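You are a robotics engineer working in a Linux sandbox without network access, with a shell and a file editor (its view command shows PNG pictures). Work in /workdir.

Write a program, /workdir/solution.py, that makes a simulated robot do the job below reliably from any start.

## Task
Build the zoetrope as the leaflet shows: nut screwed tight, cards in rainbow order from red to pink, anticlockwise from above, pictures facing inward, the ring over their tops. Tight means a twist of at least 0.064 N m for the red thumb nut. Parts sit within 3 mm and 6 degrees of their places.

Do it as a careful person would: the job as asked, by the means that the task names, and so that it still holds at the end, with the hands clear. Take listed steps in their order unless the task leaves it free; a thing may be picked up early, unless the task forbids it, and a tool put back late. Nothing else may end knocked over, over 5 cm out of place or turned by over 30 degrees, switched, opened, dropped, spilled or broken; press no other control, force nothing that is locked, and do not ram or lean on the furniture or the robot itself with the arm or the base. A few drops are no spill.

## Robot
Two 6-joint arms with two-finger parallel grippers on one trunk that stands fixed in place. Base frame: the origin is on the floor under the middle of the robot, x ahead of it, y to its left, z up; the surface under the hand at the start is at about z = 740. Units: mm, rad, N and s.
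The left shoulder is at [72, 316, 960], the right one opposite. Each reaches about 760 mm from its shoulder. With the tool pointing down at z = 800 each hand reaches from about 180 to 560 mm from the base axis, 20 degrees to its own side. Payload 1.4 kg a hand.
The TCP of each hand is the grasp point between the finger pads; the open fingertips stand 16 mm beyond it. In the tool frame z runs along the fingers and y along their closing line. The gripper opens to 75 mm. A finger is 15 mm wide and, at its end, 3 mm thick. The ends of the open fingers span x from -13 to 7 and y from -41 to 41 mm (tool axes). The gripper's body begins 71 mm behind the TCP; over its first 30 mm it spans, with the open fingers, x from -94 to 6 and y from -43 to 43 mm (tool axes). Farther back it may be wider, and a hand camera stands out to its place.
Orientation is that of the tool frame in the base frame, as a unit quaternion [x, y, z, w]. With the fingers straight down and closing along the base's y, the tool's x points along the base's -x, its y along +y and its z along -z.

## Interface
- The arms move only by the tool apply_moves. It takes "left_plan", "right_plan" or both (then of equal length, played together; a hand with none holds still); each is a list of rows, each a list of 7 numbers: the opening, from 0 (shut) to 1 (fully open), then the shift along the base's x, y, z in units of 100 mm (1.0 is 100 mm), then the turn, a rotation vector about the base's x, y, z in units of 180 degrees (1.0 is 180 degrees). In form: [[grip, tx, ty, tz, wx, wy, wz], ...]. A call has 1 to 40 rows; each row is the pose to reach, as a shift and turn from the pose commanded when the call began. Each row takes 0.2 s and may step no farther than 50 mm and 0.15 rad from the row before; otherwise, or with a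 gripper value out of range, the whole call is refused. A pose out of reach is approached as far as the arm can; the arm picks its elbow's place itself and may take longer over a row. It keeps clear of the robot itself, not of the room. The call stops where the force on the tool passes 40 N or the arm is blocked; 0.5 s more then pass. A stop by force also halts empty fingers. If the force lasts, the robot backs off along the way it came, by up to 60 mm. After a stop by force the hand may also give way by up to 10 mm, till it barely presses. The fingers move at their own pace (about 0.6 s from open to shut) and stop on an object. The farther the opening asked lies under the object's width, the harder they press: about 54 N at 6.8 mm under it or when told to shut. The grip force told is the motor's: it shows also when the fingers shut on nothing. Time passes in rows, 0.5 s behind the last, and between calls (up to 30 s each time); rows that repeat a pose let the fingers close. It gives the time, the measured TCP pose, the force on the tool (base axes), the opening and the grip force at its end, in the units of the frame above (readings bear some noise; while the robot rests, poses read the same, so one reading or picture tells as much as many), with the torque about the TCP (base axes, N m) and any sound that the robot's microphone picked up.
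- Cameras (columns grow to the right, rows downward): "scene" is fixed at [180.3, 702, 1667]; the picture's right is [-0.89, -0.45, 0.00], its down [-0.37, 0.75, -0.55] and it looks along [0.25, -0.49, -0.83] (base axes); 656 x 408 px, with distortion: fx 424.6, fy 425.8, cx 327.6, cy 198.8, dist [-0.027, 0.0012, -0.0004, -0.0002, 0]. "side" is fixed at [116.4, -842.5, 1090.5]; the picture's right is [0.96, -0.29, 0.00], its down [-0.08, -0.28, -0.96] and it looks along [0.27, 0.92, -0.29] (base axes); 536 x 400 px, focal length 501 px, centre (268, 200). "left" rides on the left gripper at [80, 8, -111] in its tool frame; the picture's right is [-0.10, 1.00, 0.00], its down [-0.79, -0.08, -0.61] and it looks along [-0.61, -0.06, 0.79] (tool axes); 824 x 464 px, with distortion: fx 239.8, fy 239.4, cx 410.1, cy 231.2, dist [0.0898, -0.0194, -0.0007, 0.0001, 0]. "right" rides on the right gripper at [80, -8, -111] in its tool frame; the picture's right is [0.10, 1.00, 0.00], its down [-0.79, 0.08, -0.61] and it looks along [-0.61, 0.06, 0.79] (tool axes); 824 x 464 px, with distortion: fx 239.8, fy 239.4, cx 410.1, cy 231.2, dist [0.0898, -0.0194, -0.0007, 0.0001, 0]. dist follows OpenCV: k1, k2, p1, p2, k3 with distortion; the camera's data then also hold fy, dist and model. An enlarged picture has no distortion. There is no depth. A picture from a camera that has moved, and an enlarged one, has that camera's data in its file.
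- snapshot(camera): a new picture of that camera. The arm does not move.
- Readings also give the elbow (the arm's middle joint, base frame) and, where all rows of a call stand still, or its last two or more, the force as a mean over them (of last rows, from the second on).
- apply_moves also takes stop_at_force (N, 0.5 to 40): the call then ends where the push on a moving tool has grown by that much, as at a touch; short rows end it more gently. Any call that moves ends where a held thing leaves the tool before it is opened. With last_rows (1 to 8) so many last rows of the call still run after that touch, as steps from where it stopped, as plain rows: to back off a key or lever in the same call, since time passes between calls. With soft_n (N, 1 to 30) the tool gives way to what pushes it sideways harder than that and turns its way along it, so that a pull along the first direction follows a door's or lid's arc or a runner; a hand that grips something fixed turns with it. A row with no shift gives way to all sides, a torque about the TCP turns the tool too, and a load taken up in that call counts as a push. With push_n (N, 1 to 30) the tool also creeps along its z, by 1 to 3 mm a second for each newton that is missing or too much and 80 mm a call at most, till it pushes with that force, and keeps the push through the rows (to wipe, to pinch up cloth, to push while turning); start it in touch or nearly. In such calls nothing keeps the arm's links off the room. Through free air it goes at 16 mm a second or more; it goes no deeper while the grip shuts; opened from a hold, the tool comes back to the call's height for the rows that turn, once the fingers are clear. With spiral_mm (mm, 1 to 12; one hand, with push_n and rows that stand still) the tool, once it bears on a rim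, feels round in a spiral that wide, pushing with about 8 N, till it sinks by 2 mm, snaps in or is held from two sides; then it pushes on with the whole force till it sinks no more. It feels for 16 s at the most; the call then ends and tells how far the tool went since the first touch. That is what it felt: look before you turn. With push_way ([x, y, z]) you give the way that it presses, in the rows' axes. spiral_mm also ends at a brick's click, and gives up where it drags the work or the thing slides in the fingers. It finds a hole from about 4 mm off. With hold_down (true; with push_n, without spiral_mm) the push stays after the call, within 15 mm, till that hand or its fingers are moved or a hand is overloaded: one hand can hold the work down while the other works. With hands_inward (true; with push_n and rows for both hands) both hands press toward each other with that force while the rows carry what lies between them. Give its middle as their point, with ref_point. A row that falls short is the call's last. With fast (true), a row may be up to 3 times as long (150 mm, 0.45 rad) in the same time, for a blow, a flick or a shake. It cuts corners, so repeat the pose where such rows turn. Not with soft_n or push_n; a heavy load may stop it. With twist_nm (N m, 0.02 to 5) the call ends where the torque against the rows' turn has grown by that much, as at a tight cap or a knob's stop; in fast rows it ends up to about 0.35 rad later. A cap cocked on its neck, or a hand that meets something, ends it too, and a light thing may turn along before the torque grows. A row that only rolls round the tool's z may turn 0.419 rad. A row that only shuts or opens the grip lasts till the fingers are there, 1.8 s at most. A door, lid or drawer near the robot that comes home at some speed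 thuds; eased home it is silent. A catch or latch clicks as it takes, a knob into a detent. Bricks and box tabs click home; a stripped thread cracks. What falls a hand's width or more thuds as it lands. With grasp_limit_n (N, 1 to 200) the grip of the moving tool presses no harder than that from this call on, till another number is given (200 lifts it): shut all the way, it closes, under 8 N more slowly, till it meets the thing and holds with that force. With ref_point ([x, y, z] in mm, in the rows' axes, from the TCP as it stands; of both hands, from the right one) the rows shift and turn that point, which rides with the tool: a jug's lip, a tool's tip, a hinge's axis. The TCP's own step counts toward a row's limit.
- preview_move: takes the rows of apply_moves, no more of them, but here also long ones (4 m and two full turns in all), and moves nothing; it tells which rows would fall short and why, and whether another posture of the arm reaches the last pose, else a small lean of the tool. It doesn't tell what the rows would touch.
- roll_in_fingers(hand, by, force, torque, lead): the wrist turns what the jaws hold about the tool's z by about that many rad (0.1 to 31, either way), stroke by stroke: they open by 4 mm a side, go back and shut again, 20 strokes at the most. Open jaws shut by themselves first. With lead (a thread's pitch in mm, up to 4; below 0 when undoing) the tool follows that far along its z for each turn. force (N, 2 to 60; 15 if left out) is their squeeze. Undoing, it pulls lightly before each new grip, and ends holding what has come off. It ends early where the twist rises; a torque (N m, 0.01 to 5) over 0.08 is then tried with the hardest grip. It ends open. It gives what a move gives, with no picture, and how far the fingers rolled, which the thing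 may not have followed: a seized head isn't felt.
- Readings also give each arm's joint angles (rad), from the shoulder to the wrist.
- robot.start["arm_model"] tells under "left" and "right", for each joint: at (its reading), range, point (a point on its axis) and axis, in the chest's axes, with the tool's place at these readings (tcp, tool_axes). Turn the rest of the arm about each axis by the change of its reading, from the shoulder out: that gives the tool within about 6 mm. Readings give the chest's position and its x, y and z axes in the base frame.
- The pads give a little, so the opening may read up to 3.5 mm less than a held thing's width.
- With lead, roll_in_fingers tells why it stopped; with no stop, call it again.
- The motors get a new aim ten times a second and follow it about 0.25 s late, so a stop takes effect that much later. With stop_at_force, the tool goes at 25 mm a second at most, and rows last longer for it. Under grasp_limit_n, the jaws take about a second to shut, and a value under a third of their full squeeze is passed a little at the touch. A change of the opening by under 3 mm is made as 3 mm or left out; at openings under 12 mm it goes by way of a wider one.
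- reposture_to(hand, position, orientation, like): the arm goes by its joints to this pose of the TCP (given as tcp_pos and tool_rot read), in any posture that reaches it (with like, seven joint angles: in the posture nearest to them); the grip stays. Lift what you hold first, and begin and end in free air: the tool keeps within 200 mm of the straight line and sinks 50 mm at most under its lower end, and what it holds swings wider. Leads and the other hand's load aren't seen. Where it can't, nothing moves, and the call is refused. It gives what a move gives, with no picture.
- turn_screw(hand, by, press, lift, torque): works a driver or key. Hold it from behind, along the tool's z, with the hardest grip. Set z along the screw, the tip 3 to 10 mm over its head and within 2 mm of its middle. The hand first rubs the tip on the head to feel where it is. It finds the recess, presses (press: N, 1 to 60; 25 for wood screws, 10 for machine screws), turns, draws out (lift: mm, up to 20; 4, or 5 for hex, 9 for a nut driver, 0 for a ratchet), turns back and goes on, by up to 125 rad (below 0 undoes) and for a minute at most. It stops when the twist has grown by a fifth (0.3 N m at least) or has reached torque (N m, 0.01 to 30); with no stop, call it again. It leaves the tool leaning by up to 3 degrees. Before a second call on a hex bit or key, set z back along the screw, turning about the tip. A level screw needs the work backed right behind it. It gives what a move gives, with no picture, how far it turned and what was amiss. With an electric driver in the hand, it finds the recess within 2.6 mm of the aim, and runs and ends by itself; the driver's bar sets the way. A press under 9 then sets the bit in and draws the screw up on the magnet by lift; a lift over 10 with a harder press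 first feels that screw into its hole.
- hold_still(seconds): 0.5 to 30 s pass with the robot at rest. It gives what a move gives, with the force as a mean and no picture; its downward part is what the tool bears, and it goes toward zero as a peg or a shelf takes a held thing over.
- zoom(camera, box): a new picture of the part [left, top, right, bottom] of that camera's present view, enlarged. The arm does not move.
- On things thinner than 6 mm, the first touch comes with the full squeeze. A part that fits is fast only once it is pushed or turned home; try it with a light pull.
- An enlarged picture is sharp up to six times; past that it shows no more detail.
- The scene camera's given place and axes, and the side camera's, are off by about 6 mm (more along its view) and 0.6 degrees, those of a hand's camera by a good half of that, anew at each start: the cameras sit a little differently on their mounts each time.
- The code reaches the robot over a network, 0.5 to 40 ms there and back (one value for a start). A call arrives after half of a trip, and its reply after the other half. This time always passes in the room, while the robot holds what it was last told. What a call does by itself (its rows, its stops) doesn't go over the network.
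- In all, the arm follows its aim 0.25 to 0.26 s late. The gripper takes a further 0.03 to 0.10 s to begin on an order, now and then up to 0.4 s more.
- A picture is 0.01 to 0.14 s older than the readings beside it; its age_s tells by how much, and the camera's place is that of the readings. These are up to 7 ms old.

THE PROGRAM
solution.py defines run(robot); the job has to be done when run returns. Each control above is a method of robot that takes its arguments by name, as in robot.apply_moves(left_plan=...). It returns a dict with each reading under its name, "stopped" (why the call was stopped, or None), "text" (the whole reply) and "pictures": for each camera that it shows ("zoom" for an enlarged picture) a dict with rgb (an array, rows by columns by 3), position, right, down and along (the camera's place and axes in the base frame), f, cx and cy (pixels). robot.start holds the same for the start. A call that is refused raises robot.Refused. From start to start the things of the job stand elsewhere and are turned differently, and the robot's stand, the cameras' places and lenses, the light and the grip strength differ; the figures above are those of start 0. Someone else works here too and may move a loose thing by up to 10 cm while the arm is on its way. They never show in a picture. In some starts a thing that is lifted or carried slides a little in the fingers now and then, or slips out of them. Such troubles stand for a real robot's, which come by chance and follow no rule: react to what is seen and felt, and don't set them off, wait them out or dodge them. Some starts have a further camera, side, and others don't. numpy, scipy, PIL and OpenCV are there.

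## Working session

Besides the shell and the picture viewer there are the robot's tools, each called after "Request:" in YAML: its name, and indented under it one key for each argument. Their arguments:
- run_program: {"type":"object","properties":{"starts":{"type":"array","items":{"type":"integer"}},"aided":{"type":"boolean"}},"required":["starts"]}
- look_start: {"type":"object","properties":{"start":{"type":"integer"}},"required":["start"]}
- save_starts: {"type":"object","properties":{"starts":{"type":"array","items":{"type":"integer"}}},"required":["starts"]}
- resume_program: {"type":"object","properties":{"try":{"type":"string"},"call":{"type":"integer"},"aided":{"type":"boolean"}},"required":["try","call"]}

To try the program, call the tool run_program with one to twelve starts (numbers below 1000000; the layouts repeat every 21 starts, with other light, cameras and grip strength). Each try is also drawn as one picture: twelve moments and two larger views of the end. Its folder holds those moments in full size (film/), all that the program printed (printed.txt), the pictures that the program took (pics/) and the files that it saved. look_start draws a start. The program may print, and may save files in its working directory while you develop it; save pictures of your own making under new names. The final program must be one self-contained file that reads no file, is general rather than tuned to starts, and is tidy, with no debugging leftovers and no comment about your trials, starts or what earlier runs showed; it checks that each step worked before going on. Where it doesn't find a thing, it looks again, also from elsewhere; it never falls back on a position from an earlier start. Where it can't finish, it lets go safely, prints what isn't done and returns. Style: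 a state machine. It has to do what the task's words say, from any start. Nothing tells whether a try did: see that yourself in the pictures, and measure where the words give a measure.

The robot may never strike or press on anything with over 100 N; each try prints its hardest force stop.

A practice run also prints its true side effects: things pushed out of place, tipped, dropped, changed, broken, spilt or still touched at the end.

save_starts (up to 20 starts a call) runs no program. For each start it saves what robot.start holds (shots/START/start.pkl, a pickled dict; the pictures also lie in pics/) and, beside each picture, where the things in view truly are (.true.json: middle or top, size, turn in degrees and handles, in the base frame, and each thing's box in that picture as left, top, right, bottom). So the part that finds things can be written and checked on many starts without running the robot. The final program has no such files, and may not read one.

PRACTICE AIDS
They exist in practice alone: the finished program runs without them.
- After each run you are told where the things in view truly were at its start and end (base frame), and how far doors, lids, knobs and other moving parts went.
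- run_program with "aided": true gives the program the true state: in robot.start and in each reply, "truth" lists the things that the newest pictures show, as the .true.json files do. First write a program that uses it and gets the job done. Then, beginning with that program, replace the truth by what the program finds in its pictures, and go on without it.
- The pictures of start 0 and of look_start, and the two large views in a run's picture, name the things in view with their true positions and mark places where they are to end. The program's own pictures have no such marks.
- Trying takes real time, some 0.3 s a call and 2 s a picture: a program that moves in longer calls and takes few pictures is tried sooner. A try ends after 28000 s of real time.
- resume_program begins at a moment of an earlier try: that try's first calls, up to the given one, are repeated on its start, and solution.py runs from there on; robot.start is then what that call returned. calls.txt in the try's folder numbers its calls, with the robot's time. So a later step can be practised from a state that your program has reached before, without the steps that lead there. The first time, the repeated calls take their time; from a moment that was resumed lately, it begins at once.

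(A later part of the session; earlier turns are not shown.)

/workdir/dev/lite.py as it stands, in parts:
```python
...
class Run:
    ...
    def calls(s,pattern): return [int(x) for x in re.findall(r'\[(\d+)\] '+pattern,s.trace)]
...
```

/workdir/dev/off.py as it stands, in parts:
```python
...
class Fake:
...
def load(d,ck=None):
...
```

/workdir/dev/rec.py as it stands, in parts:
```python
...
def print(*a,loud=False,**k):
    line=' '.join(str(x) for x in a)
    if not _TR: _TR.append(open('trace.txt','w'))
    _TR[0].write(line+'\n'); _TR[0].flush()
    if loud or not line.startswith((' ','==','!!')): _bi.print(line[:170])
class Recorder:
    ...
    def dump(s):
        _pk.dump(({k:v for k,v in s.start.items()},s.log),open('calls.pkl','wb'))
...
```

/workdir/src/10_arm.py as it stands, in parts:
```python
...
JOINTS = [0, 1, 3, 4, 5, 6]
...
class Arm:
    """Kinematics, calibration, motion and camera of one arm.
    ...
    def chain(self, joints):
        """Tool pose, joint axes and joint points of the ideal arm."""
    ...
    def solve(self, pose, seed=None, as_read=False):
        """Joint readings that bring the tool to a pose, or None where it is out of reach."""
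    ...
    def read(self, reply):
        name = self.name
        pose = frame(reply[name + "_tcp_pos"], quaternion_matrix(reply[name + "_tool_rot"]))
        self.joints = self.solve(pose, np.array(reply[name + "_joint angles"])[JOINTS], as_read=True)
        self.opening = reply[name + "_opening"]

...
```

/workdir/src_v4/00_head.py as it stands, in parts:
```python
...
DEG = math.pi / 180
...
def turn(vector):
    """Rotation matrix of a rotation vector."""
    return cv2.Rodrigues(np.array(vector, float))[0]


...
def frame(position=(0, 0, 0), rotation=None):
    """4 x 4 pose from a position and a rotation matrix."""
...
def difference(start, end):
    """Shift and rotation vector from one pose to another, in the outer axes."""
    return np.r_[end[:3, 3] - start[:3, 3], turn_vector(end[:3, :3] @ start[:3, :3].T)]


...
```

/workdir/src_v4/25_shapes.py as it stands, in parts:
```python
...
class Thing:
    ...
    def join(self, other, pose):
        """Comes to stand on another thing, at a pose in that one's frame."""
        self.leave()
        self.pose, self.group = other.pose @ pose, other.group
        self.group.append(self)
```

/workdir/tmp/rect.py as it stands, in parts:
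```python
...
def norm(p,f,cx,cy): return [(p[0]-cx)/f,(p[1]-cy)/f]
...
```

```bash
cd /workdir && cat dev/calls.py && python3 dev/calls.py 042_start59 722 760; cat tmp/lag.py
```

```text
import pickle,numpy as np,sys
np.set_printoptions(precision=1,suppress=True,linewidth=200)
st,log=pickle.load(open('runs/%s/calls.pkl'%sys.argv[1],'rb'))
off=int(sys.argv[4]) if len(sys.argv)>4 else 0
for i in range(int(sys.argv[2])-1-off,min(len(log),int(sys.argv[3])-off)):
    n,kw,r=log[i]
    if n=='apply_moves':
        a='left' if 'left_plan' in kw else 'right'; p=np.array(kw[a+'_plan'])
        print(i+1+off,a[0],len(p),'t%.1f'%r['t'],'cmd',p[-1,1:4]*100,p[-1,4:]*180,'pos',r[a+'_tcp_pos'],'q',(np.array(r[a+'_joint angles'])[[0,1,3,4,5,6]]*57.3),'o',r[a+'_opening'],'F',r[a+'_wrist_force'],(r['stopped'] or '')[:60])
722 r 4 t925.2 cmd [0. 0. 0.] [0. 0. 0.] pos [543.1, -372.0, 879.5] q [-7.8 60.6 35.5 76.4 90.1 -7.5] o 45.5 F [-8.5, 0.7, -2.4] 
724 r 7 t927.2 cmd [  0.5   0.9 -93.1] [0. 0. 0.] pos [530.7, -369.1, 782.5] q [-7.6 62.8 53.7 59.2 90.1 -7.5] o 45.5 F [11.8, -1.2, -2.2] 
726 r 2 t928.2 cmd [ 4.7 -0.9  4.6] [-0.1 -0.6 -0. ] pos [536.5, -371.3, 789.7] q [-7.8 62.8 51.8 60.  90.  -7.6] o 39.6 F [1.7, -0.4, -0.1] 
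727 r 6 t929.9 cmd [ -1.1   1.6 -31.8] [0.  0.5 0.1] pos [536.1, -370.7, 759.3] q [-7.7 65.8 53.1 56.2 90.1 -7.9] o 39.6 F [0.5, -0.2, 0.4] 
728 r 1 t930.7 cmd [-0.7  1.  -1.4] [-0.1 -0.1 -0.2] pos [535.3, -369.8, 757.7] q [-7.6 65.8 53.4 56.  90.1 -7.6] o 39.6 F [-6.1, 0.6, 1.3] 
729 r 1 t931.6 cmd [0. 0. 0.] [0. 0. 0.] pos [536.2, -370.0, 757.7] q [-7.5 65.6 53.8 55.5 90.6 -7.4] o 21.4 F [-5.4, 0.9, -0.3] 
730 r 9 t934.0 cmd [-0.8 -0.  25.4] [0.4 0.1 0. ] pos [533.9, -369.7, 780.0] q [-7.5 63.2 53.4 58.5 90.4 -7.4] o 21.4 F [-0.7, 1.1, -1.9] 
732 r 29 t940.6 cmd [-148.4  424.1  140.6] [ 5.   1.3 -9.3] pos [396.8, 66.0, 922.1] q [43.3 56.2 34.5 80.3 89.9 52.8] o 21.4 F [2.7, 2.9, -0.6] 
733 r 4 t942.0 cmd [0. 0. 0.] [0. 0. 0.] pos [396.8, 66.0, 922.1] q [43.3 56.2 34.5 80.3 89.9 52.8] o 21.4 F [2.9, 2.2, -2.9] 
734 r 4 t943.3 cmd [0. 0. 0.] [0. 0. 0.] pos [396.8, 66.0, 922.1] q [43.3 56.2 34.5 80.3 89.9 52.8] o 21.4 F [2.1, 1.9, -1.2] 
737 r 3 t944.7 cmd [-12.2  -6.7 -13.1] [-2.6  2.6 -0.3] pos [386.4, 60.0, 909.9] q [43.7 56.2 37.3 80.9 90.1 53.4] o 21.4 F [5.6, 4.3, -1.3] 
738 r 1 t945.5 cmd [-1.8 -0.7 -0.9] [-0.2  0.2 -0.1] pos [380.4, 55.1, 908.0] q [43.8 55.4 39.4 81.3 90.1 53.4] o 21.4 F [4.4, 3.6, -0.2] 
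739 r 1 t946.3 cmd [4.2 4.2 1. ] [ 1.  -0.9 -0.1] pos [383.4, 57.8, 909.2] q [43.8 55.7 38.4 81.1 90.2 53.7] o 21.4 F [6.2, 5.4, -1.1] 
742 r 1 t947.1 cmd [ 1.   1.4 -0.2] [ 0.4 -0.3  0.2] pos [385.9, 60.4, 909.2] q [43.8 56.2 37.6 80.9 90.2 53.7] o 21.4 F [-5.0, -5.6, -3.0] 
743 r 1 t947.9 cmd [-1.5 -1.2 -0.2] [0.1 0.2 0.3] pos [379.3, 53.7, 908.2] q [43.7 55.  40.  81.1 89.9 53.3] o 21.4 F [4.9, 4.1, 0.6] 
744 r 2 t948.8 cmd [5.1 5.5 0.8] [ 1.  -1.3 -0.1] pos [382.8, 60.0, 910.4] q [44.  55.6 38.3 80.9 90.1 53.4] o 21.4 F [-6.8, -6.8, -2.6] 
747 r 1 t949.7 cmd [ 2.  -0.5 -1.9] [ 0.2 -0.  -0.2] pos [383.0, 56.4, 907.7] q [43.6 55.1 39.9 80.2 90.1 53.4] o 21.4 F [7.7, 7.7, 0.4] 
748 r 1 t950.6 cmd [1.8 3.1 0.8] [ 0.4 -0.4  0. ] pos [386.2, 60.1, 908.0] q [43.7 56.1 38.  80.5 90.1 53.5] o 21.4 F [7.9, 7.9, 0.3] 
749 r 1 t951.3 cmd [-1.4 -0.6  0.5] [-0.1  0.1  0. ] pos [382.7, 59.0, 907.6] q [43.9 55.6 39.  80.4 90.1 53.6] o 21.4 F [-0.9, 0.1, -0.7] 
752 r 1 t952.2 cmd [3.6 0.9 1.2] [ 0.2 -0.3  0. ] pos [391.8, 64.5, 910.3] q [43.6 57.  35.8 80.3 90.1 53.4] o 21.4 F [-7.4, -5.2, -4.4] 
753 r 2 t953.1 cmd [-5.4 -4.5 -1.5] [-1.2  1.2  0. ] pos [387.0, 60.6, 907.1] q [43.7 56.6 37.2 80.7 90.1 53.4] o 21.4 F [-4.1, -4.0, -2.5] 
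754 r 1 t953.8 cmd [-0.7 -0.7  1.7] [-0.1  0.1  0. ] pos [390.6, 64.4, 910.3] q [43.7 56.9 35.8 80.6 90.1 53.4] o 21.4 F [5.6, 6.1, -0.6] 
757 r 2 t955.0 cmd [-4.4 -6.3 -2.1] [-1.   1.  -0.1] pos [386.2, 57.7, 908.4] q [43.5 56.1 37.9 80.9 90.  53.4] o 21.4 F [-8.0, -6.5, -3.9] 
758 r 6 t956.7 cmd [  0.1   0.3 -10. ] [ 0. -0. -0.] pos [379.8, 53.7, 902.2] q [43.5 55.  41.5 80.  89.6 53.4] o 21.4 F [4.4, 3.8, 6.6] 
759 r 2 t957.6 cmd [-0.  -0.1  2.5] [-0.  0. -0.] pos [379.7, 53.2, 902.4] q [43.5 55.  41.4 80.1 89.6 53.4] o 21.4 F [-4.5, -4.7, 0.1] 
import pickle,numpy as np,sys,glob,cv2
np.set_printoptions(precision=1,suppress=True,linewidth=200)
def qm(q):
    x,y,z,w=np.array(q)/np.linalg.norm(q); s=np.array([[0,-z,y],[z,0,-x],[-y,x,0]]); return np.eye(3)+2*w*s+2*s@s
for run in sys.argv[1:]:
    st,log=pickle.load(open('runs/%s/calls.pkl'%run,'rb'))
    cmd={a:[np.array(st[a+'_tcp_pos'],float),qm(st[a+'_tool_rot'])] for a in('left','right')}
    out=[];clean={'left':True,'right':True}
    for i,(n,kw,r) in enumerate(log):
        if n!='apply_moves' or not isinstance(r,dict): continue
        a='left' if 'left_plan' in kw else 'right'; p=np.array(kw[a+'_plan'])
        cmd[a]=[cmd[a][0]+p[-1,1:4]*100,cv2.Rodrigues(p[-1,4:]*np.pi)[0]@cmd[a][1]]
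        if r['stopped']:
            cmd[a]=[np.array(r[a+'_tcp_pos'],float),qm(r[a+'_tool_rot'])]; clean[a]=False; print('  stop',i+1,a,r['stopped'][:50]); continue
        if len(p)>=3 and np.allclose(p[-1],p[-3]):
            lag=np.array(r[a+'_tcp_pos'])-cmd[a][0]; ang=cv2.Rodrigues(qm(r[a+'_tool_rot'])@cmd[a][1].T)[0].ravel()*57.3
            out.append((np.linalg.norm(lag),i+1,a,lag,ang,r[a+'_opening'],clean[a],np.array(r[a+'_joint angles'])[3]*57.3))
    v=np.array([o[0] for o in out]); print(run,len(v),'pct',np.percentile(v,[50,75,90,97,100]))
    for o in out:
        if o[0]>3.5: print('   ',o[1],o[2],o[3],o[4],'o',o[5],'clean' if o[6] else 'after stop','elbow %.0f'%o[7])
```

```bash
cd /workdir && cat dev/lite.py dev/rec.py dev/main.py dev/build.py; cat tmp/h4.py tmp/h5.py
```

```text
"""light replay: pictures on demand"""
import sys,re; sys.path.insert(0,'/workdir/dev')
from off import *
import off
class Run:
    def __init__(s,name):
        s.name=name; s.d='/workdir/runs/'+name
        s.st,s.log=pickle.load(open(s.d+'/calls.pkl','rb')); s.trace=open(s.d+'/trace.txt').read()
        files=[f for f in sorted(glob.glob(s.d+'/pics/*.png'),key=lambda f:int(os.path.basename(f).split('_')[0])) if not os.path.basename(f).startswith('000_')]
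        ns=[i+1 for i,l in enumerate(s.log) if l[0] in('zoom','snapshot')]
        s.cks=sorted(int(f[-8:-4]) for f in glob.glob(s.d+'/ck_*.pkl'))
        first=int(re.search(r'\[(?:call )?(\d+)',s.trace)[1]); s.n0=0
        if s.cks and s.cks[-1]>len(s.log): s.n0=int(open(s.d+'/n0').read())
        s.files=dict(zip([n+s.n0 for n in ns],files[len(files)-len(ns):]))
    def job(s,n):
        ck=max(c for c in s.cks if c<n)
        return thaw(open(s.d+'/ck_%04d.pkl'%ck,'rb').read(),Fake(s.st))
    def pic(s,n,job):
        name,kw,rep=s.log[n-1-s.n0]; arm=[a for a in job.shop.arms if a.name==kw['camera']][0]
        arm.read(next(l[2] for l in s.log[n-1-s.n0::-1] if l[0]=='apply_moves' and kw['camera']+'_plan' in l[1]))
        data=dict(rep['pictures']['zoom' if name=='zoom' else kw['camera']]); data['rgb']=cv2.imread(s.files[n])[...,::-1]
        return arm.placed(data)
    def calls(s,pattern): return [int(x) for x in re.findall(r'\[(\d+)\] '+pattern,s.trace)]
COL='(?:red|orange|yellow|green|teal|blue|purple|pink)'


# ---- development recorder
import pickle as _pk, base64 as _b64, zlib as _zl, io as _io
np.set_printoptions(precision=2, suppress=True, linewidth=170)
import builtins as _bi
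_TR=[]
def print(*a,loud=False,**k):
    line=' '.join(str(x) for x in a)
    if not _TR: _TR.append(open('trace.txt','w'))
    _TR[0].write(line+'\n'); _TR[0].flush()
    if loud or not line.startswith((' ','==','!!')): _bi.print(line[:170])
class Recorder:
    def __init__(s,robot,n=0):
        s._r=robot; s.start=robot.start; s.Refused=robot.Refused; s.log=[]; s.n=n; s.truth=[]; s.t=0; s.note(robot.start)
    def note(s,r):
        if r.get('truth'): s.truth=r['truth']
    def __getattr__(s,name):
        if name.startswith('__'): raise AttributeError(name)
        f=getattr(s._r,name)
        def call(**kw):
            r=f(**kw); s.n+=1; s.note(r)
            if r.get('stopped'):
                print('   [call %d] STOPPED'%s.n,r['stopped'])
                pass
            extra=[l for l in r.get('text','').split('\n') if name not in('zoom','snapshot') and not l.startswith(('left_','right_','t:','chest','stopped in row','stops so far','left joints allow','right joints allow'))]
            if extra: print('   [call %d %s]'%(s.n,name),' / '.join(extra)[:400])
            s.log.append((name,kw,{k:(v if k!='pictures' else {c:{a:b for a,b in p.items() if a!='rgb'} for c,p in v.items()}) for k,v in r.items()}))
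            if 't' in r: s.t=r['t']
            return r
        return call
    def dump(s):
        _pk.dump(({k:v for k,v in s.start.items()},s.log),open('calls.pkl','wb'))
def _classes():
    return {k:v for k,v in globals().items() if isinstance(v,type)}
def freeze(obj):
    """plain-data copy of the program's objects"""
    memo={}; C={v:k for k,v in _classes().items()}
    def go(o):
        if isinstance(o,Recorder): return ('#robot',)
        if isinstance(o,Kind): return ('#kind',[k for k,v in KINDS.items() if v is o][0])
        if type(o) in C:
            if id(o) in memo: return ('#ref',id(o))
            memo[id(o)]=1
            return ('#obj',id(o),C[type(o)],{k:go(v) for k,v in o.__dict__.items() if k not in('image','reply','blind','screens') and not callable(v)})
        if isinstance(o,(list,tuple,set)): return ('#seq',type(o).__name__,[go(v) for v in o])
        if isinstance(o,collections.Counter): return ('#val',o)
        if isinstance(o,dict): return ('#dict',[(go(k),go(v)) for k,v in o.items()])
        return ('#val',o)
    return _pk.dumps(go(obj))
def thaw(blob,robot):
    memo={}; C=_classes()
    def go(t):
        if t[0]=='#robot': return robot
        if t[0]=='#kind': return KINDS[t[1]]
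        if t[0]=='#ref': return memo[t[1]]
        if t[0]=='#obj':
            o=memo[t[1]]=C[t[2]].__new__(C[t[2]])
            for k,v in t[3].items(): setattr(o,k,go(v))
            return o
        if t[0]=='#seq': return {'list':list,'tuple':tuple,'set':set}[t[1]](go(v) for v in t[2])
        if t[0]=='#dict': return {go(k):go(v) for k,v in t[1]}
        return t[1]
    return go(_pk.loads(blob))
def checkpoint(robot,obj,label):
    open('ck_%04d.pkl'%robot.n,'wb').write(freeze(obj)); print('== checkpoint %d t=%.0f %s'%(robot.n,robot.t,label))
CHECKPOINT=None
STRICT=False

# ---- development driver
import time as _time, sys as _sys
STOP_AT=None; EXPERIMENT=None
def _instrument(robot):
    fi=Fit.__init__
    def fit(s,picture,guess,outlines,spread,reach,*a,**k):
        fi(s,picture,guess,outlines,spread,reach,*a,**k)
        who=_sys._getframe(1).f_code.co_name
        if who=='fit_card': return
        if who in('fit_slots',): return print('   [%d] fit slots share %.2f at'%(robot.n,s.share),s.pose[:3,3],'yaw %.1f'%(heading(s.pose[:3,0])/DEG))
        print('   [%d] fit %s %s step'%(robot.n,who,getattr(outlines,'__qualname__','').split('_')[0]),s.step[:3],s.step[3:]/DEG,'share %.2f'%s.share,'at',s.pose[:3,3])
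    Fit.__init__=fit
    fc=fit_card
    def card(picture,c,guesses,*a):
        r=fc(picture,c,guesses,*a); pose,share,guess=r.pose,r.share,guesses[0]; d=difference(np.eye(4),inverse(guess@frame(a[2]))@pose@frame(a[2]))
        print('   [%d] fit %s %s step'%(robot.n,_sys._getframe(1).f_code.co_name,c.colour),d[:3],d[3:]/DEG,'share %.2f'%share)
        return r
    globals()['fit_card']=card
    def d(x):
        if isinstance(x,(bool,np.bool_,str)): return str(x)
        if isinstance(x,Thing): return x.label
        if isinstance(x,Arm): return x.name
        if isinstance(x,Grasp): return '%s %s tilt%.0f lean%.0f'%(x.arm.name,x.thing.label,math.acos(min(1,-x.hold[2,2]))/DEG,x.lean/DEG)
        if isinstance(x,np.ndarray) and x.shape==(4,4): return 'tilt%.0f'%(math.acos(min(1,-x[2,2]))/DEG) if x[2,2]<0 else 'pose'
        return str(np.round(x,2)) if x is not None and np.size(x)<7 else str(x) if x is None else ''
    def trace(cls,name,head=True):
        f=getattr(cls,name)
        def g(s,*a,**k):
            if head: print(' [%d t=%.0f] %s('%(robot.n,robot.t,name)+', '.join(d(x) for x in a)+')')
            r=f(s,*a,**k)
            arm=getattr(s,'arm',None)
            if isinstance(r,(bool,np.bool_,float)) or name in('touch_down','ring_miss','card_corners','hover'):
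                print('  [%d] %s ->'%(robot.n,name),d(r if not isinstance(r,np.ndarray) else r.ravel()),'lag',difference(arm.aimed,arm.pose)[:3] if arm else '')
            return r
        setattr(cls,name,g)
    for n in('pick','put','drag','find_again','bring','haul','push'): trace(Workshop,n)
    for n in('hover','aim_card','spin_by'): trace(Job,n)
    for n in('let_down','take_in','nut_height','stroke','enter_slot','ring_miss','thread_holds','touch_down','card_corners'): trace(Job,n,False)
    def state(name):
        f=getattr(Job,name)
        def g(s):
            t=_time.process_time()
            try: r=f(s)
            except Trouble:
                print('!! TROUBLE at call',robot.n); raise
            s.state=r; checkpoint(robot,s,'next: %s (cpu %.0f)'%(r,_time.process_time()-t))
            if name=='survey':
                for x in s.shop.things: print('   ',x.label,x.place)
            return 'done' if r==STOP_AT else r
        setattr(Job,name,g)
    for n in 'survey recover find_part check_part place_stand mount_collar mount_turntable start_nut reach_nut tighten_nut take_card insert_card spin_turntable haul_rack return_rack fit_ring lift_ring'.split(): state(n)
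def run(robot):
    robot=Recorder(robot,CHECKPOINT[0] if CHECKPOINT else 0)
    _instrument(robot)
    job=thaw(CHECKPOINT[1],robot) if CHECKPOINT else Job(robot)
    try:
        job.run()
        if EXPERIMENT: EXPERIMENT(job,robot)
    except Exception:
        import traceback
        tb=traceback.format_exc(); print(' '+tb); _bi.print('CRASH', ' | '.join(l.strip() for l in tb.split('\n')[-5:] if l.strip(' ~^'))[:300])
    finally: robot.dump()
"""build.py script.py [checkpoint file] -> solution.py"""
import sys,glob,base64,zlib,os,re
os.chdir('/workdir')
s='\n\n'.join(open(f).read() for f in sorted(glob.glob('src/*.py')))+open('dev/rec.py').read()
if len(sys.argv)>2 and sys.argv[2]!='-':
    n=int(re.findall(r'ck_(\d+)',sys.argv[2])[0])
    s+='CHECKPOINT=(%d,_zl.decompress(_b64.b64decode(%r)))\n'%(n,base64.b64encode(zlib.compress(open(sys.argv[2],'rb').read())))
s+=(open('dev/main.py').read() if '/y' in sys.argv[1] else '')+open(sys.argv[1]).read()
if len(sys.argv)>3: s+='STOP_AT=%r\n'%sys.argv[3]
compile(s,'solution.py','exec'); open('solution.py','w').write(s); print(len(s.split('\n')),'lines')
"""dataset of held-card looks"""
import sys; sys.path.insert(0,'/workdir/dev')
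from lite import *
out=[]
for name in sys.argv[1:]:
    R=Run(name); looks=R.calls('fit look_at_load '+COL)
    picks=R.calls('fit standing_card '+COL)
    cks=[int(x) for x in re.findall(r'checkpoint (\d+) t=\d+ next: insert_card',R.trace)]
    ends=[int(x) for x in re.findall(r'(?:checkpoint|TROUBLE at call) (\d+)',R.trace)]
    seen=set()
    for ck in cks:
        job=R.job(ck+1); arm=[a for a in job.shop.arms if a.load][0]; card=arm.load
        if card.colour in seen: continue
        seen.add(card.colour); end=min([e for e in ends if e>ck]+[9999])
        entries=[n for n in R.calls('enter_slot') if ck<n<=end]
        ps=[]
        for n in [n for n in looks if ck<n<=end][:8]:
            p=R.pic(n,job); name_,kw,rep=R.log[n-1]
            ps.append(dict(n=n,file=R.files[n],data=dict(rep['pictures']['zoom']),cam=arm.camera_in_tool(),opening=p.opening,touched=any(e<n for e in entries)))
        out.append(dict(run=name,colour=card.colour,hold=arm.hold.copy(),pics=ps))
    print(name,len(out),flush=True)
pickle.dump(out,open('tmp/held2.pkl','wb'))
import sys; sys.path.insert(0,'/workdir/dev')
from off import *
import off
class A:
    def __init__(s,cam): s.cam=cam; s.load=None; s.hold=None
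    def camera_in_tool(s): return s.cam
    def tool(s,j): return np.eye(4)
def pic(d):
    data=dict(d['data']); data['rgb']=cv2.imread(d['file'])[...,::-1]
    p=Picture(data); p.arm=A(d['cam']); p.joints=None; p.opening=d['opening']; p.locate(); return p
D=pickle.load(open('/workdir/tmp/held2.pkl','rb'))
def angle(p,px):
    ray=p.pose[:3,:3]@np.r_[(px-p.centre)/p.focal,1]; return math.atan2(-ray[0],ray[2])/DEG
if __name__=='__main__':
  for c in D:
    hold=c['hold']; tilt=math.acos(min(1,-hold[2,2]))/DEG; print(c['run'],c['colour'],'tilt %.0f'%tilt)
    rows=[]
    for d in c['pics']:
        p=pic(d); ch=card_change(c['colour'])
        pose=Fit(p,hold,card_outlines(ch),(1e-3,0.4,1e-3,0.01,1e-5,0.003),5,0.005,pivot=71*UP).pose
        sg=card_corners(p,pose,ch); ex=p.pixels(carry(inverse(p.pose)@pose,sg.points)); r=[np.nan]*3
        for pt,t,e in zip(sg.points,sg.targets,ex): r[0 if pt[2]==0 else 1 if pt[0]==sg.points[0,0] else 2]=angle(p,t)-angle(p,e)
        rows.append('%d%s %5.2f %5.2f %5.2f'%(d['n'],'*' if d['touched'] else ' ',*r))
    print('    '+' | '.join(rows[:6]))
```

```bash
cd /workdir && cat > tmp/j1.py <<'EOF'
"""commanded joints against read joints"""
import sys; sys.path.insert(0,'/workdir/dev')
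from off import *
run,lo,hi=sys.argv[1],int(sys.argv[2]),int(sys.argv[3])
st,log=pickle.load(open('runs/%s/calls.pkl'%run,'rb'))
arms={a:Arm(Fake(st),a) for a in('left','right')}
print(np.array(st['arm_model']['right']['range'])[JOINTS]/DEG)
cmd={a:arms[a].chain(arms[a].joints)[0] for a in arms}
for i,(n,kw,r) in enumerate(log):
    if n!='apply_moves': continue
    a='left' if 'left_plan' in kw else 'right'; p=np.array(kw[a+'_plan']); arm=arms[a]
    cmd[a]=frame(cmd[a][:3,3]+p[-1,1:4]*100,turn(p[-1,4:]*np.pi)@cmd[a][:3,:3])
    arm.read(r)
    if r['stopped']: cmd[a]=arm.chain(arm.joints)[0]
    if lo<=i+1<=hi:
        q=arm.solve(cmd[a],arm.joints,as_read=True)
        print(i+1,a[0],len(p),'cmd q',q/DEG,'read-cmd',(arm.joints-q)/DEG,'lag',difference(cmd[a],arm.chain(arm.joints)[0])[:3],'F',r[a+'_wrist_force'],r[a+'_ft_torque'],[l for l in r['text'].split('\n') if not l.startswith(('left_','right_','t:','chest'))][:3])
EOF
python3 tmp/j1.py 042_start59 722 790 2>&1 | cut -c1-330
```

```text
[[-148.  173.]
 [ -88.  118.]
 [   2.  175.]
 [ -88.   88.]
 [   2.  178.]
 [-118.  118.]]
722 r 4 cmd q [-7.68 60.08 36.85 78.11 90.14 -7.57] read-cmd [-0.06  0.59 -1.53 -1.63  0.01  0.05] lag [11.57 -2.05  0.99] F [-8.5, 0.7, -2.4] [-0.01, -0.35, 0.01] ["right joints allow a turn about the tool's z of: [2.269, -1.92]"]
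724 r 7 cmd q [-7.57 62.15 54.14 58.75 90.13 -7.46] read-cmd [-0.04  0.56 -0.37  0.36 -0.03 -0.04] lag [-1.36 -0.1  -2.89] F [11.8, -1.2, -2.2] [-0.01, 0.0, -0.03] ["right joints allow a turn about the tool's z of: [2.269, -1.92]"]
726 r 2 cmd q [-7.59 62.62 52.12 59.74 90.16 -7.47] read-cmd [-0.19  0.11 -0.15  0.11 -0.09 -0.09] lag [-0.24 -1.4  -0.26] F [1.7, -0.4, -0.1] [-0.02, 0.0, -0.02] ["right joints allow a turn about the tool's z of: [2.269, -1.92]"]
727 r 6 cmd q [-7.4  65.39 54.13 55.45 90.22 -7.4 ] read-cmd [-0.31  0.4  -1.03  0.8  -0.19 -0.43] lag [ 0.48 -2.43  1.09] F [0.5, -0.2, 0.4] [0.03, 0.08, 0.01] ["right joints allow a turn about the tool's z of: [2.269, -1.92]"]
728 r 1 cmd q [-7.29 65.12 54.98 54.78 90.33 -7.05] read-cmd [-0.34  0.68 -1.52  1.22 -0.27 -0.58] lag [ 0.41 -2.56  0.84] F [-6.1, 0.6, 1.3] [0.02, -0.02, 0.07] ["right joints allow a turn about the tool's z of: [2.269, -1.92]"]
729 r 1 cmd q [-7.29 65.12 54.98 54.78 90.33 -7.05] read-cmd [-0.22  0.42 -1.03  0.59  0.15 -0.37] lag [ 1.31 -2.76  0.84] F [-5.4, 0.9, -0.3] [-0.04, 0.0, -0.01] ["right joints allow a turn about the tool's z of: [2.269, -1.92]"]
730 r 9 cmd q [-7.41 63.01 53.2  58.85 89.98 -7.15] read-cmd [-0.13  0.09  0.35 -0.52  0.4  -0.29] lag [-0.22 -2.44 -2.22] F [-0.7, 1.1, -1.9] [-0.08, -0.02, -0.04] ["right joints allow a turn about the tool's z of: [2.269, -1.92]"]
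732 r 29 cmd q [43.45 56.71 33.35 84.57 90.01 53.17] read-cmd [-0.12 -0.69  1.55 -4.51 -0.1  -0.4 ] lag [11.04  9.18 -0.76] F [2.7, 2.9, -0.6] [0.27, -0.39, 0.0] ["right joints allow a turn about the tool's z of: [1.047, -0.175]"]
733 r 4 cmd q [43.45 56.71 33.35 84.57 90.01 53.17] read-cmd [-0.12 -0.69  1.55 -4.51 -0.1  -0.4 ] lag [11.04  9.18 -0.76] F [2.9, 2.2, -2.9] [0.32, -0.38, 0.01] ["right joints allow a turn about the tool's z of: [1.047, -0.175]"]
734 r 4 cmd q [43.45 56.71 33.35 84.57 90.01 53.17] read-cmd [-0.12 -0.69  1.55 -4.51 -0.1  -0.4 ] lag [11.04  9.18 -0.76] F [2.1, 1.9, -1.2] [0.33, -0.38, -0.01] ["right joints allow a turn about the tool's z of: [1.047, -0.175]"]
737 r 3 cmd q [43.88 56.19 37.53 84.62 90.11 53.89] read-cmd [-0.19 -0.07 -0.07 -3.8  -0.01 -0.56] lag [12.85  9.85  0.13] F [5.6, 4.3, -1.3] [0.31, -0.35, 0.02] ["right joints allow a turn about the tool's z of: [1.047, -0.175]"]
738 r 1 cmd q [43.95 55.79 38.54 84.31 90.06 54.04] read-cmd [-0.16 -0.28  0.55 -2.87  0.11 -0.63] lag [ 8.68  5.62 -0.89] F [4.4, 3.6, -0.2] [0.21, -0.22, 0.04] ["right joints allow a turn about the tool's z of: [1.047, -0.175]"]
739 r 1 cmd q [43.92 56.03 37.76 83.5  89.95 54.1 ] read-cmd [-0.17 -0.36  0.72 -2.52  0.2  -0.48] lag [ 7.51  4.09 -0.72] F [6.2, 5.4, -1.1] [0.13, -0.2, -0.03] ["right joints allow a turn about the tool's z of: [1.047, -0.349]"]
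742 r 1 cmd q [43.94 55.9  38.03 82.88 89.89 53.97] read-cmd [-0.14  0.39 -0.74 -1.89  0.39 -0.19] lag [ 9.01  5.3  -0.5 ] F [-5.0, -5.6, -3.0] [0.19, -0.28, 0.0] ["right joints allow a turn about the tool's z of: [1.047, -0.349]"]
743 r 1 cmd q [43.91 55.17 39.48 82.25 89.69 53.68] read-cmd [-0.25 -0.06  0.34 -0.93  0.21 -0.37] lag [ 3.91 -0.18 -1.29] F [4.9, 4.1, 0.6] [0.03, -0.07, -0.04] ["right joints allow a turn about the tool's z of: [1.047, -0.349]"]
744 r 2 cmd q [44.02 55.6  38.4  81.3  89.87 53.86] read-cmd [-0.01  0.16 -0.38 -0.27  0.31 -0.34] lag [2.34 0.65 0.11] F [-6.8, -6.8, -2.6] [0.11, -0.06, 0.02] ["right joints allow a turn about the tool's z of: [1.047, -0.349]"]
747 r 1 cmd q [43.78 55.62 38.81 80.73 89.77 53.83] read-cmd [-0.14 -0.51  1.07 -0.52  0.28 -0.43] lag [ 0.56 -2.46 -0.71] F [7.7, 7.7, 0.4] [-0.02, 0.03, 0.01] ["right joints allow a turn about the tool's z of: [1.047, -0.349]"]
748 r 1 cmd q [43.9  56.32 37.3  81.01 89.8  53.92] read-cmd [-0.2  -0.09  0.41 -0.38  0.3  -0.45] lag [ 1.98 -1.88 -1.23] F [7.9, 7.9, 0.3] [-0.07, -0.03, -0.05] ["right joints allow a turn about the tool's z of: [1.047, -0.349]"]
749 r 1 cmd q [43.96 55.87 38.03 80.84 89.78 53.94] read-cmd [-0.08 -0.32  1.06 -0.42  0.3  -0.3 ] lag [-0.1  -2.39 -2.14] F [-0.9, 0.1, -0.7] [-0.06, 0.01, 0.05] ["right joints allow a turn about the tool's z of: [1.047, -0.349]"]
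752 r 1 cmd q [43.76 57.   35.6  81.79 89.8  53.71] read-cmd [-0.13 -0.22  0.53 -1.68  0.3  -0.32] lag [ 5.36  2.17 -0.67] F [-7.4, -5.2, -4.4] [0.12, -0.19, 0.02] ["right joints allow a turn about the tool's z of: [1.047, -0.349]"]
753 r 2 cmd q [43.82 56.83 36.31 82.93 89.8  53.73] read-cmd [-0.13 -0.2   0.84 -2.15  0.3  -0.29] lag [ 6.01  2.81 -2.38] F [-4.1, -4.0, -2.5] [0.14, -0.24, -0.01] ["right joints allow a turn about the tool's z of: [1.047, -0.175]"]
754 r 1 cmd q [43.82 56.83 35.92 83.46 89.8  53.69] read-cmd [-0.11  0.22 -0.31 -2.78  0.28 -0.33] lag [10.27  7.26 -0.9 ] F [5.6, 6.1, -0.6] [0.21, -0.26, 0.01] ["right joints allow a turn about the tool's z of: [1.047, -0.175]"]
757 r 2 cmd q [43.64 55.74 38.54 83.35 89.78 53.59] read-cmd [-0.18  0.49 -0.91 -2.25  0.19 -0.25] lag [10.29  6.82 -0.71] F [-8.0, -6.5, -3.9] [0.25, -0.31, 0.02] ["right joints allow a turn about the tool's z of: [1.047, -0.175]"]
758 r 6 cmd q [43.66 55.16 41.9  80.56 89.78 53.61] read-cmd [-0.16 -0.08 -0.59 -0.55 -0.22 -0.23] lag [3.83 2.54 3.04] F [4.4, 3.8, 6.6] [0.22, -0.28, -0.03] ["right joints allow a turn about the tool's z of: [1.047, -0.524]"]
759 r 2 cmd q [43.66 55.28 41.11 81.23 89.78 53.61] read-cmd [-0.16 -0.2   0.17 -1.1  -0.14 -0.24] lag [3.75 2.11 0.74] F [-4.5, -4.7, 0.1] [0.14, -0.11, -0.04] ["right joints allow a turn about the tool's z of: [1.047, -0.524]"]
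762 r 3 cmd q [43.63 56.16 36.61 84.87 89.78 53.58] read-cmd [-0.06  0.44 -0.65 -3.94 -0.19 -0.11] lag [13.33 12.66 -1.2 ] F [-9.4, -8.2, -5.1] [0.48, -0.48, 0.04] ["right joints allow a turn about the tool's z of: [1.047, -0.175]"]
765 r 2 cmd q [43.92 56.74 36.68 86.24 90.45 53.73] read-cmd [-0.21  0.14  0.11 -5.32 -0.03 -0.4 ] lag [17.02 13.76 -2.83] F [3.4, 2.5, -2.8] [0.46, -0.5, 0.02] ["right joints allow a turn about the tool's z of: [1.047, -0.175]"]
766 r 1 cmd q [44.07 57.08 35.78 87.72 90.28 53.95] read-cmd [-0.31 -0.1   0.31 -7.1  -0.05 -0.55] lag [22.6  18.07 -2.17] F [-8.1, -7.2, -5.5] [0.63, -0.67, 0.0] ["right joints allow a turn about the tool's z of: [1.047, 0.0]"]
767 r 2 cmd q [44.16 57.22 35.9  89.29 90.28 54.12] read-cmd [-0.16 -1.    2.38 -8.15  0.01 -0.38] lag [20.3  17.6  -4.72] F [5.4, 4.9, -2.3] [0.58, -0.61, 0.0] ["right joints allow a turn about the tool's z of: [1.047, 0.0]"]
770 r 1 cmd q [44.16 57.22 35.9  89.29 90.28 54.12] read-cmd [-0.2  -0.8   2.13 -7.93  0.   -0.3 ] lag [20.4  17.3  -5.22] F [1.8, 0.7, -2.3] [0.6, -0.66, 0.01] ["right joints allow a turn about the tool's z of: [1.047, 0.0]"]
771 r 3 cmd q [43.63 56.15 36.61 84.87 89.78 53.58] read-cmd [-0.09  0.32 -0.58 -4.03  0.29 -0.4 ] lag [14.63 11.46 -0.89] F [-9.3, -7.8, -3.7] [0.41, -0.46, -0.02] ["right joints allow a turn about the tool's z of: [1.047, -0.175]"]
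772 r 7 cmd q [45.27 48.23 49.35 81.38 88.57 74.89] read-cmd [-0.31 -0.13  0.57 -0.15  0.2  -0.49] lag [ 1.16 -3.32 -1.64] F [3.4, 3.8, 0.4] [-0.02, -0.01, 0.03] ["right joints allow a turn about the tool's z of: [0.698, -0.524]"]
773 r 4 cmd q [45.27 48.23 49.35 81.38 88.57 74.89] read-cmd [-0.29  0.02  0.29  0.07  0.26 -0.47] lag [ 1.16 -3.32 -1.64] F [3.6, 3.5, 0.3] [-0.05, 0.01, 0.03] ["right joints allow a turn about the tool's z of: [0.698, -0.524]"]
774 r 4 cmd q [45.27 48.23 49.35 81.38 88.57 74.89] read-cmd [-0.29  0.02  0.29  0.07  0.26 -0.47] lag [ 1.16 -3.32 -1.64] F [3.5, 3.6, 0.2] [-0.04, 0.02, 0.01] ["right joints allow a turn about the tool's z of: [0.698, -0.524]"]
777 r 4 cmd q [45.75 48.49 51.58 75.12 89.63 75.3 ] read-cmd [-0.21 -0.04  0.32  0.   -0.25 -0.52] lag [-0.22 -1.81 -0.92] F [5.7, 4.4, 0.7] [-0.05, 0.06, 0.01] ["right joints allow a turn about the tool's z of: [0.698, -0.873]"]
778 r 1 cmd q [45.68 48.57 51.51 75.23 90.12 75.36] read-cmd [-0.09 -0.23  0.74 -0.25 -0.   -0.31] lag [-0.71 -1.89 -1.5 ] F [-3.9, -3.7, -3.4] [0.05, 0.02, 0.0] ["right joints allow a turn about the tool's z of: [0.698, -0.873]"]
779 r 1 cmd q [45.56 48.77 51.07 75.49 89.87 75.15] read-cmd [-0.16 -0.43  0.95 -0.57  0.07 -0.18] lag [ 0.41 -1.77 -0.89] F [-2.6, -4.1, -2.0] [0.0, -0.04, -0.05] ["right joints allow a turn about the tool's z of: [0.698, -0.698]"]
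782 r 1 cmd q [45.45 48.53 51.62 75.46 89.74 74.84] read-cmd [-0.11 -0.09  0.2  -0.09  0.25 -0.29] lag [ 0.89 -1.52 -0.36] F [-3.6, -3.1, -1.4] [-0.06, 0.0, -0.01] ["right joints allow a turn about the tool's z of: [0.698, -0.873]"]
783 r 1 cmd q [45.41 48.21 52.36 74.99 89.56 74.95] read-cmd [-0.16  0.42 -0.54  0.41  0.27 -0.6 ] lag [ 1.37 -1.78 -1.23] F [-1.4, -1.4, -1.2] [-0.04, 0.02, -0.09] ["right joints allow a turn about the tool's z of: [0.698, -0.873]"]
784 r 1 cmd q [45.46 47.69 53.09 74.48 89.55 75.27] read-cmd [-0.14  0.65 -0.61  0.64  0.37 -0.38] lag [ 0.95 -2.35 -2.81] F [3.6, 3.6, -0.3] [-0.05, 0.01, 0.01] ["right joints allow a turn about the tool's z of: [0.698, -0.873]"]
787 r 1 cmd q [45.34 47.62 52.73 74.56 89.53 74.95] read-cmd [-0.15  0.17  0.11  0.05  0.24 -0.18] lag [ 0.82 -1.94 -2.02] F [-0.3, 1.1, -4.0] [0.02, -0.03, -0.01] ["right joints allow a turn about the tool's z of: [0.698, -0.873]"]
788 r 1 cmd q [45.34 48.1  52.02 75.15 89.66 74.74] read-cmd [-0.1   0.18 -0.6   0.29  0.03 -0.28] lag [ 1.29 -0.12  1.17] F [1.7, 2.2, 0.0] [-0.04, 0.06, -0.01] ["right joints allow a turn about the tool's z of: [0.698, -0.873]"]
789 r 1 cmd q [45.3  48.09 52.72 74.91 89.87 74.84] read-cmd [-0.09  0.25  0.05  0.05 -0.17 -0.31] lag [-0.34 -0.8  -2.14] F [-5.3, -4.9, -2.5] [0.03, 0.01, 0.04] ["right joints allow a turn about the tool's z of: [0.698, -0.873]"]
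```

```bash
cd /workdir && python3 tmp/j1.py 042_start44 462 480 2>&1 | cut -c1-420
```

```text
[[-148.  173.]
 [ -88.  118.]
 [   2.  175.]
 [ -88.   88.]
 [   2.  178.]
 [-118.  118.]]
462 l 14 cmd q [29.3  30.92 87.12 58.58 88.34 31.35] read-cmd [-0.   -0.26  0.51 -0.58  0.53  0.17] lag [ 0.89  1.15 -0.78] F [-3.9, 0.9, -0.5] [0.0, -0.02, 0.03] ["left joints allow a turn about the tool's z of: [2.618, -1.396]"]
464 l 5 cmd q [28.92 32.25 87.66 57.21 88.06 30.88] read-cmd [ 0.13 -0.47  0.29 -0.21  0.41  0.5 ] lag [ 0.19 -0.08  1.6 ] F [-0.3, 0.2, 6.2] [0.06, 0.05, -0.02] ["left joints allow a turn about the tool's z of: [2.618, -1.396]"]
465 l 1 cmd q [28.91 31.99 87.11 58.01 88.06 30.88] read-cmd [ 0.11 -0.31  0.46 -0.44  0.35  0.49] lag [ 0.   -0.02 -0.11] F [-2.0, 2.1, 0.0] [0.01, 0.0, -0.01] ["left joints allow a turn about the tool's z of: [2.618, -1.396]"]
466 l 1 cmd q [28.91 31.99 87.12 58.01 88.06 30.88] read-cmd [-0.04 -0.33  0.66 -0.53  0.29  0.46] lag [-0.2   0.98 -0.81] F [-2.7, 0.8, -2.0] [0.02, 0.01, 0.03] ["left joints allow a turn about the tool's z of: [2.618, -1.396]"]
467 l 6 cmd q [29.01 29.9  81.95 64.96 88.41 31.35] read-cmd [-0.12  0.03  0.38 -0.41 -0.   -0.01] lag [ 0.26  0.75 -1.89] F [1.2, -1.2, -1.6] [-0.01, -0.03, 0.0] ["left joints allow a turn about the tool's z of: [2.618, -1.396]"]
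470 l 21 cmd q [-15.01  60.62  22.32  85.54  99.83  79.09] read-cmd [-0.02  2.51 -4.07 -8.33  0.14  0.13] lag [42.34 11.93  6.78] F [-15.6, -3.5, -8.5] [0.4, -1.46, -0.06] ["left joints allow a turn about the tool's z of: [0.0, -0.524]"]
471 l 4 cmd q [-15.12  63.47  22.18  75.42  99.85  79.09] read-cmd [0. 0. 0. 0. 0. 0.] lag [0. 0. 0.] F [-9.1, -2.7, -5.8] [-0.02, 0.03, 0.09] ["left joints allow a turn about the tool's z of: [0.0, -0.524]", 'stops so far: 1, the hardest at 40 N', 'stopped in row 2 (left hand): the force on the tool passed its limit at 40 N (the readings are from after the stop); the commanded pose is now the measured one']
472 l 8 cmd q [-15.02  59.67  39.86  71.94  99.88  79.09] read-cmd [ 0.17  0.16 -0.2   1.02  0.16  0.05] lag [-3.41 -2.   -0.94] F [7.4, 1.9, 1.6] [-0.03, 0.04, -0.01] ["left joints allow a turn about the tool's z of: [0.349, -0.524]", 'stops so far: 1, the hardest at 40 N']
473 l 4 cmd q [-15.02  59.67  39.86  71.94  99.88  79.09] read-cmd [ 0.15 -0.04  0.53  0.64  0.19  0.04] lag [-4.41 -2.   -2.54] F [6.0, 0.9, 1.1] [-0.02, 0.04, 0.0] ["left joints allow a turn about the tool's z of: [0.349, -0.524]", 'stops so far: 1, the hardest at 40 N']
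474 l 4 cmd q [-15.02  59.67  39.86  71.94  99.88  79.09] read-cmd [ 0.16 -0.05  0.55  0.64  0.19  0.05] lag [-4.41 -2.1  -2.54] F [5.8, 1.1, 0.0] [-0.02, 0.03, -0.01] ["left joints allow a turn about the tool's z of: [0.349, -0.524]", 'stops so far: 1, the hardest at 40 N']
475 l 4 cmd q [-15.18  59.74  39.3   71.29  99.68  79.04] read-cmd [ 0.22  0.41 -0.58  0.95  0.23  0.06] lag [-2.02 -2.   -1.38] F [-6.7, -1.8, -1.3] [0.0, -0.03, -0.03] ["left joints allow a turn about the tool's z of: [0.175, -0.524]", 'stops so far: 1, the hardest at 40 N']
478 l 2 cmd q [-15.26  57.58  43.76  69.37  99.67  79.15] read-cmd [ 0.16 -0.06  0.92  0.23  0.21 -0.07] lag [-4.31 -2.04 -4.1 ] F [7.7, 2.1, 0.8] [-0.01, -0.01, -0.02] ["left joints allow a turn about the tool's z of: [0.349, -0.524]", 'stops so far: 1, the hardest at 40 N']
```

```bash
cd /workdir && cat > tmp/j2.py <<'EOF'
"""wrist pitch: commanded against read"""
import sys; sys.path.insert(0,'/workdir/dev')
from off import *
out=[]
for run in sys.argv[1:]:
    try: st,log=pickle.load(open('runs/%s/calls.pkl'%run,'rb'))
    except Exception as e: continue
    arms={a:Arm(Fake(st),a) for a in('left','right')}
    cmd={a:arms[a].chain(arms[a].joints)[0] for a in arms}; clean={a:True for a in arms}
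    for i,(n,kw,r) in enumerate(log):
        if n!='apply_moves': continue
        a='left' if 'left_plan' in kw else 'right'; p=np.array(kw[a+'_plan']); arm=arms[a]
        cmd[a]=frame(cmd[a][:3,3]+p[-1,1:4]*100,turn(p[-1,4:]*np.pi)@cmd[a][:3,:3])
        qr=np.array(r[a+'_joint angles'])[JOINTS]
        if r['stopped']:
            arm.read(r); cmd[a]=arm.chain(arm.joints)[0]; continue
        if qr[3]>66*DEG:
            q=arm.solve(cmd[a],qr,as_read=True)
            out.append((run,a,i+1,*(q/DEG),*((qr-q)/DEG),np.linalg.norm(r[a+'_ft_torque']),r[a+'_opening']))
    del log
pickle.dump(out,open('tmp/j2.pkl','wb'))
EOF
python3 tmp/j2.py $(cd runs; ls -d 039_* 040_* 041_* 042_*) && python3 - <<'EOF'
import pickle,numpy as np,collections
np.set_printoptions(precision=1,suppress=True,linewidth=200)
out=pickle.load(open('/workdir/tmp/j2.pkl','rb'))
g=collections.defaultdict(list)
for o in out: g[o[:2]].append(o[2:])
for k,v in g.items():
    v=np.array(v); read=v[:,4]+v[:,10]; i=read.argmax()
    bad=v[(v[:,10]<-1.5)&(v[:,13]>0.2)]
    print(k,len(v),'max read q4 %.1f'%read.max(),'(cmd %.1f q5 %.0f q6 %.0f)'%tuple(v[i,4:7]),'max cmd %.1f'%v[:,4].max(),'| blocked:',' ; '.join('%d: read %.1f cmd %.1f q5 %.0f q6 %.0f T%.1f'%(b[0],b[4]+b[10],b[4],b[5],b[6],b[13]) for b in bad[:4]))
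EOF
```

```text
('039_start0', 'right') 9 max read q4 85.1 (cmd 84.9 q5 90 q6 -0) max cmd 84.9 | blocked: 
('039_start0', 'left') 13 max read q4 84.6 (cmd 84.9 q5 90 q6 0) max cmd 84.9 | blocked: 
('039_start11', 'right') 9 max read q4 84.5 (cmd 84.9 q5 90 q6 -0) max cmd 84.9 | blocked: 
('039_start11', 'left') 13 max read q4 84.5 (cmd 84.9 q5 90 q6 0) max cmd 84.9 | blocked: 
('039_start17', 'right') 9 max read q4 84.3 (cmd 85.0 q5 90 q6 0) max cmd 85.0 | blocked: 
('039_start17', 'left') 21 max read q4 84.7 (cmd 84.9 q5 90 q6 0) max cmd 84.9 | blocked: 
('039_start3', 'right') 9 max read q4 84.6 (cmd 84.9 q5 90 q6 0) max cmd 84.9 | blocked: 
('039_start3', 'left') 10 max read q4 84.6 (cmd 84.9 q5 90 q6 -0) max cmd 84.9 | blocked: 
('039_start4', 'right') 9 max read q4 84.6 (cmd 84.9 q5 90 q6 -0) max cmd 84.9 | blocked: 
('039_start4', 'left') 16 max read q4 84.9 (cmd 84.9 q5 90 q6 0) max cmd 84.9 | blocked: 
('039_start7', 'right') 9 max read q4 84.6 (cmd 84.9 q5 90 q6 0) max cmd 84.9 | blocked: 
('039_start7', 'left') 22 max read q4 84.7 (cmd 84.9 q5 90 q6 0) max cmd 84.9 | blocked: 
('040_start0', 'right') 11 max read q4 85.1 (cmd 84.9 q5 90 q6 -0) max cmd 84.9 | blocked: 
('040_start0', 'left') 88 max read q4 84.5 (cmd 84.9 q5 90 q6 0) max cmd 84.9 | blocked: 
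('040_start11', 'right') 12 max read q4 84.7 (cmd 84.9 q5 90 q6 -0) max cmd 84.9 | blocked: 
('040_start11', 'left') 28 max read q4 84.6 (cmd 84.9 q5 90 q6 0) max cmd 84.9 | blocked: 
('040_start17', 'right') 18 max read q4 84.3 (cmd 85.0 q5 90 q6 0) max cmd 85.0 | blocked: 
('040_start17', 'left') 32 max read q4 84.8 (cmd 84.9 q5 90 q6 0) max cmd 84.9 | blocked: 
('040_start3', 'right') 30 max read q4 84.8 (cmd 84.9 q5 90 q6 0) max cmd 84.9 | blocked: 
('040_start3', 'left') 120 max read q4 84.8 (cmd 84.9 q5 90 q6 -0) max cmd 84.9 | blocked: 
('040_start4', 'right') 24 max read q4 85.0 (cmd 84.9 q5 90 q6 -0) max cmd 84.9 | blocked: 591: read 68.7 cmd 70.2 q5 88 q6 52 T0.3
('040_start4', 'left') 108 max read q4 84.9 (cmd 84.9 q5 90 q6 0) max cmd 84.9 | blocked: 
('040_start7', 'right') 29 max read q4 84.5 (cmd 84.9 q5 90 q6 0) max cmd 84.9 | blocked: 
('040_start7', 'left') 99 max read q4 84.8 (cmd 84.9 q5 90 q6 0) max cmd 84.9 | blocked: 
('041_start23', 'right') 11 max read q4 84.6 (cmd 84.9 q5 90 q6 0) max cmd 84.9 | blocked: 
('041_start23', 'left') 71 max read q4 84.8 (cmd 84.9 q5 90 q6 -0) max cmd 84.9 | blocked: 371: read 79.4 cmd 84.9 q5 89 q6 -88 T0.5
('041_start25', 'right') 59 max read q4 85.1 (cmd 84.8 q5 90 q6 -0) max cmd 85.4 | blocked: 778: read 82.2 cmd 85.4 q5 88 q6 52 T0.6
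('041_start25', 'left') 125 max read q4 84.8 (cmd 84.9 q5 90 q6 -0) max cmd 84.9 | blocked: 
('041_start32', 'right') 19 max read q4 84.8 (cmd 84.9 q5 90 q6 0) max cmd 84.9 | blocked: 
('041_start32', 'left') 134 max read q4 85.5 (cmd 87.3 q5 67 q6 -79) max cmd 87.3 | blocked: 
('041_start38', 'right') 12 max read q4 84.3 (cmd 84.9 q5 90 q6 0) max cmd 84.9 | blocked: 
('041_start38', 'left') 108 max read q4 84.9 (cmd 84.9 q5 90 q6 0) max cmd 84.9 | blocked: 
('042_start29', 'right') 59 max read q4 85.4 (cmd 84.9 q5 93 q6 -56) max cmd 84.9 | blocked: 
('042_start29', 'left') 100 max read q4 86.2 (cmd 85.8 q5 91 q6 97) max cmd 85.8 | blocked: 
('042_start44', 'right') 40 max read q4 84.1 (cmd 84.9 q5 90 q6 -0) max cmd 84.9 | blocked: 
('042_start44', 'left') 85 max read q4 85.0 (cmd 84.9 q5 90 q6 0) max cmd 91.4 | blocked: 470: read 76.5 cmd 85.5 q5 100 q6 79 T1.5 ; 572: read 82.5 cmd 91.0 q5 87 q6 -50 T0.6
('042_start53', 'right') 14 max read q4 85.7 (cmd 84.9 q5 90 q6 -0) max cmd 84.9 | blocked: 
('042_start53', 'left') 110 max read q4 85.4 (cmd 84.9 q5 81 q6 53) max cmd 84.9 | blocked: 
('042_start59', 'right') 77 max read q4 84.4 (cmd 84.9 q5 90 q6 0) max cmd 89.3 | blocked: 720: read 76.4 cmd 78.1 q5 90 q6 -8 T0.4 ; 721: read 76.4 cmd 78.1 q5 90 q6 -8 T0.4 ; 722: read 76.4 cmd 78.1 q5 90 q6 -8 T0.4 ; 732: read 80.3 cmd 84.6 q5 90 q6 53 T0.5
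('042_start59', 'left') 116 max read q4 84.4 (cmd 84.9 q5 90 q6 0) max cmd 84.9 | blocked: 
```

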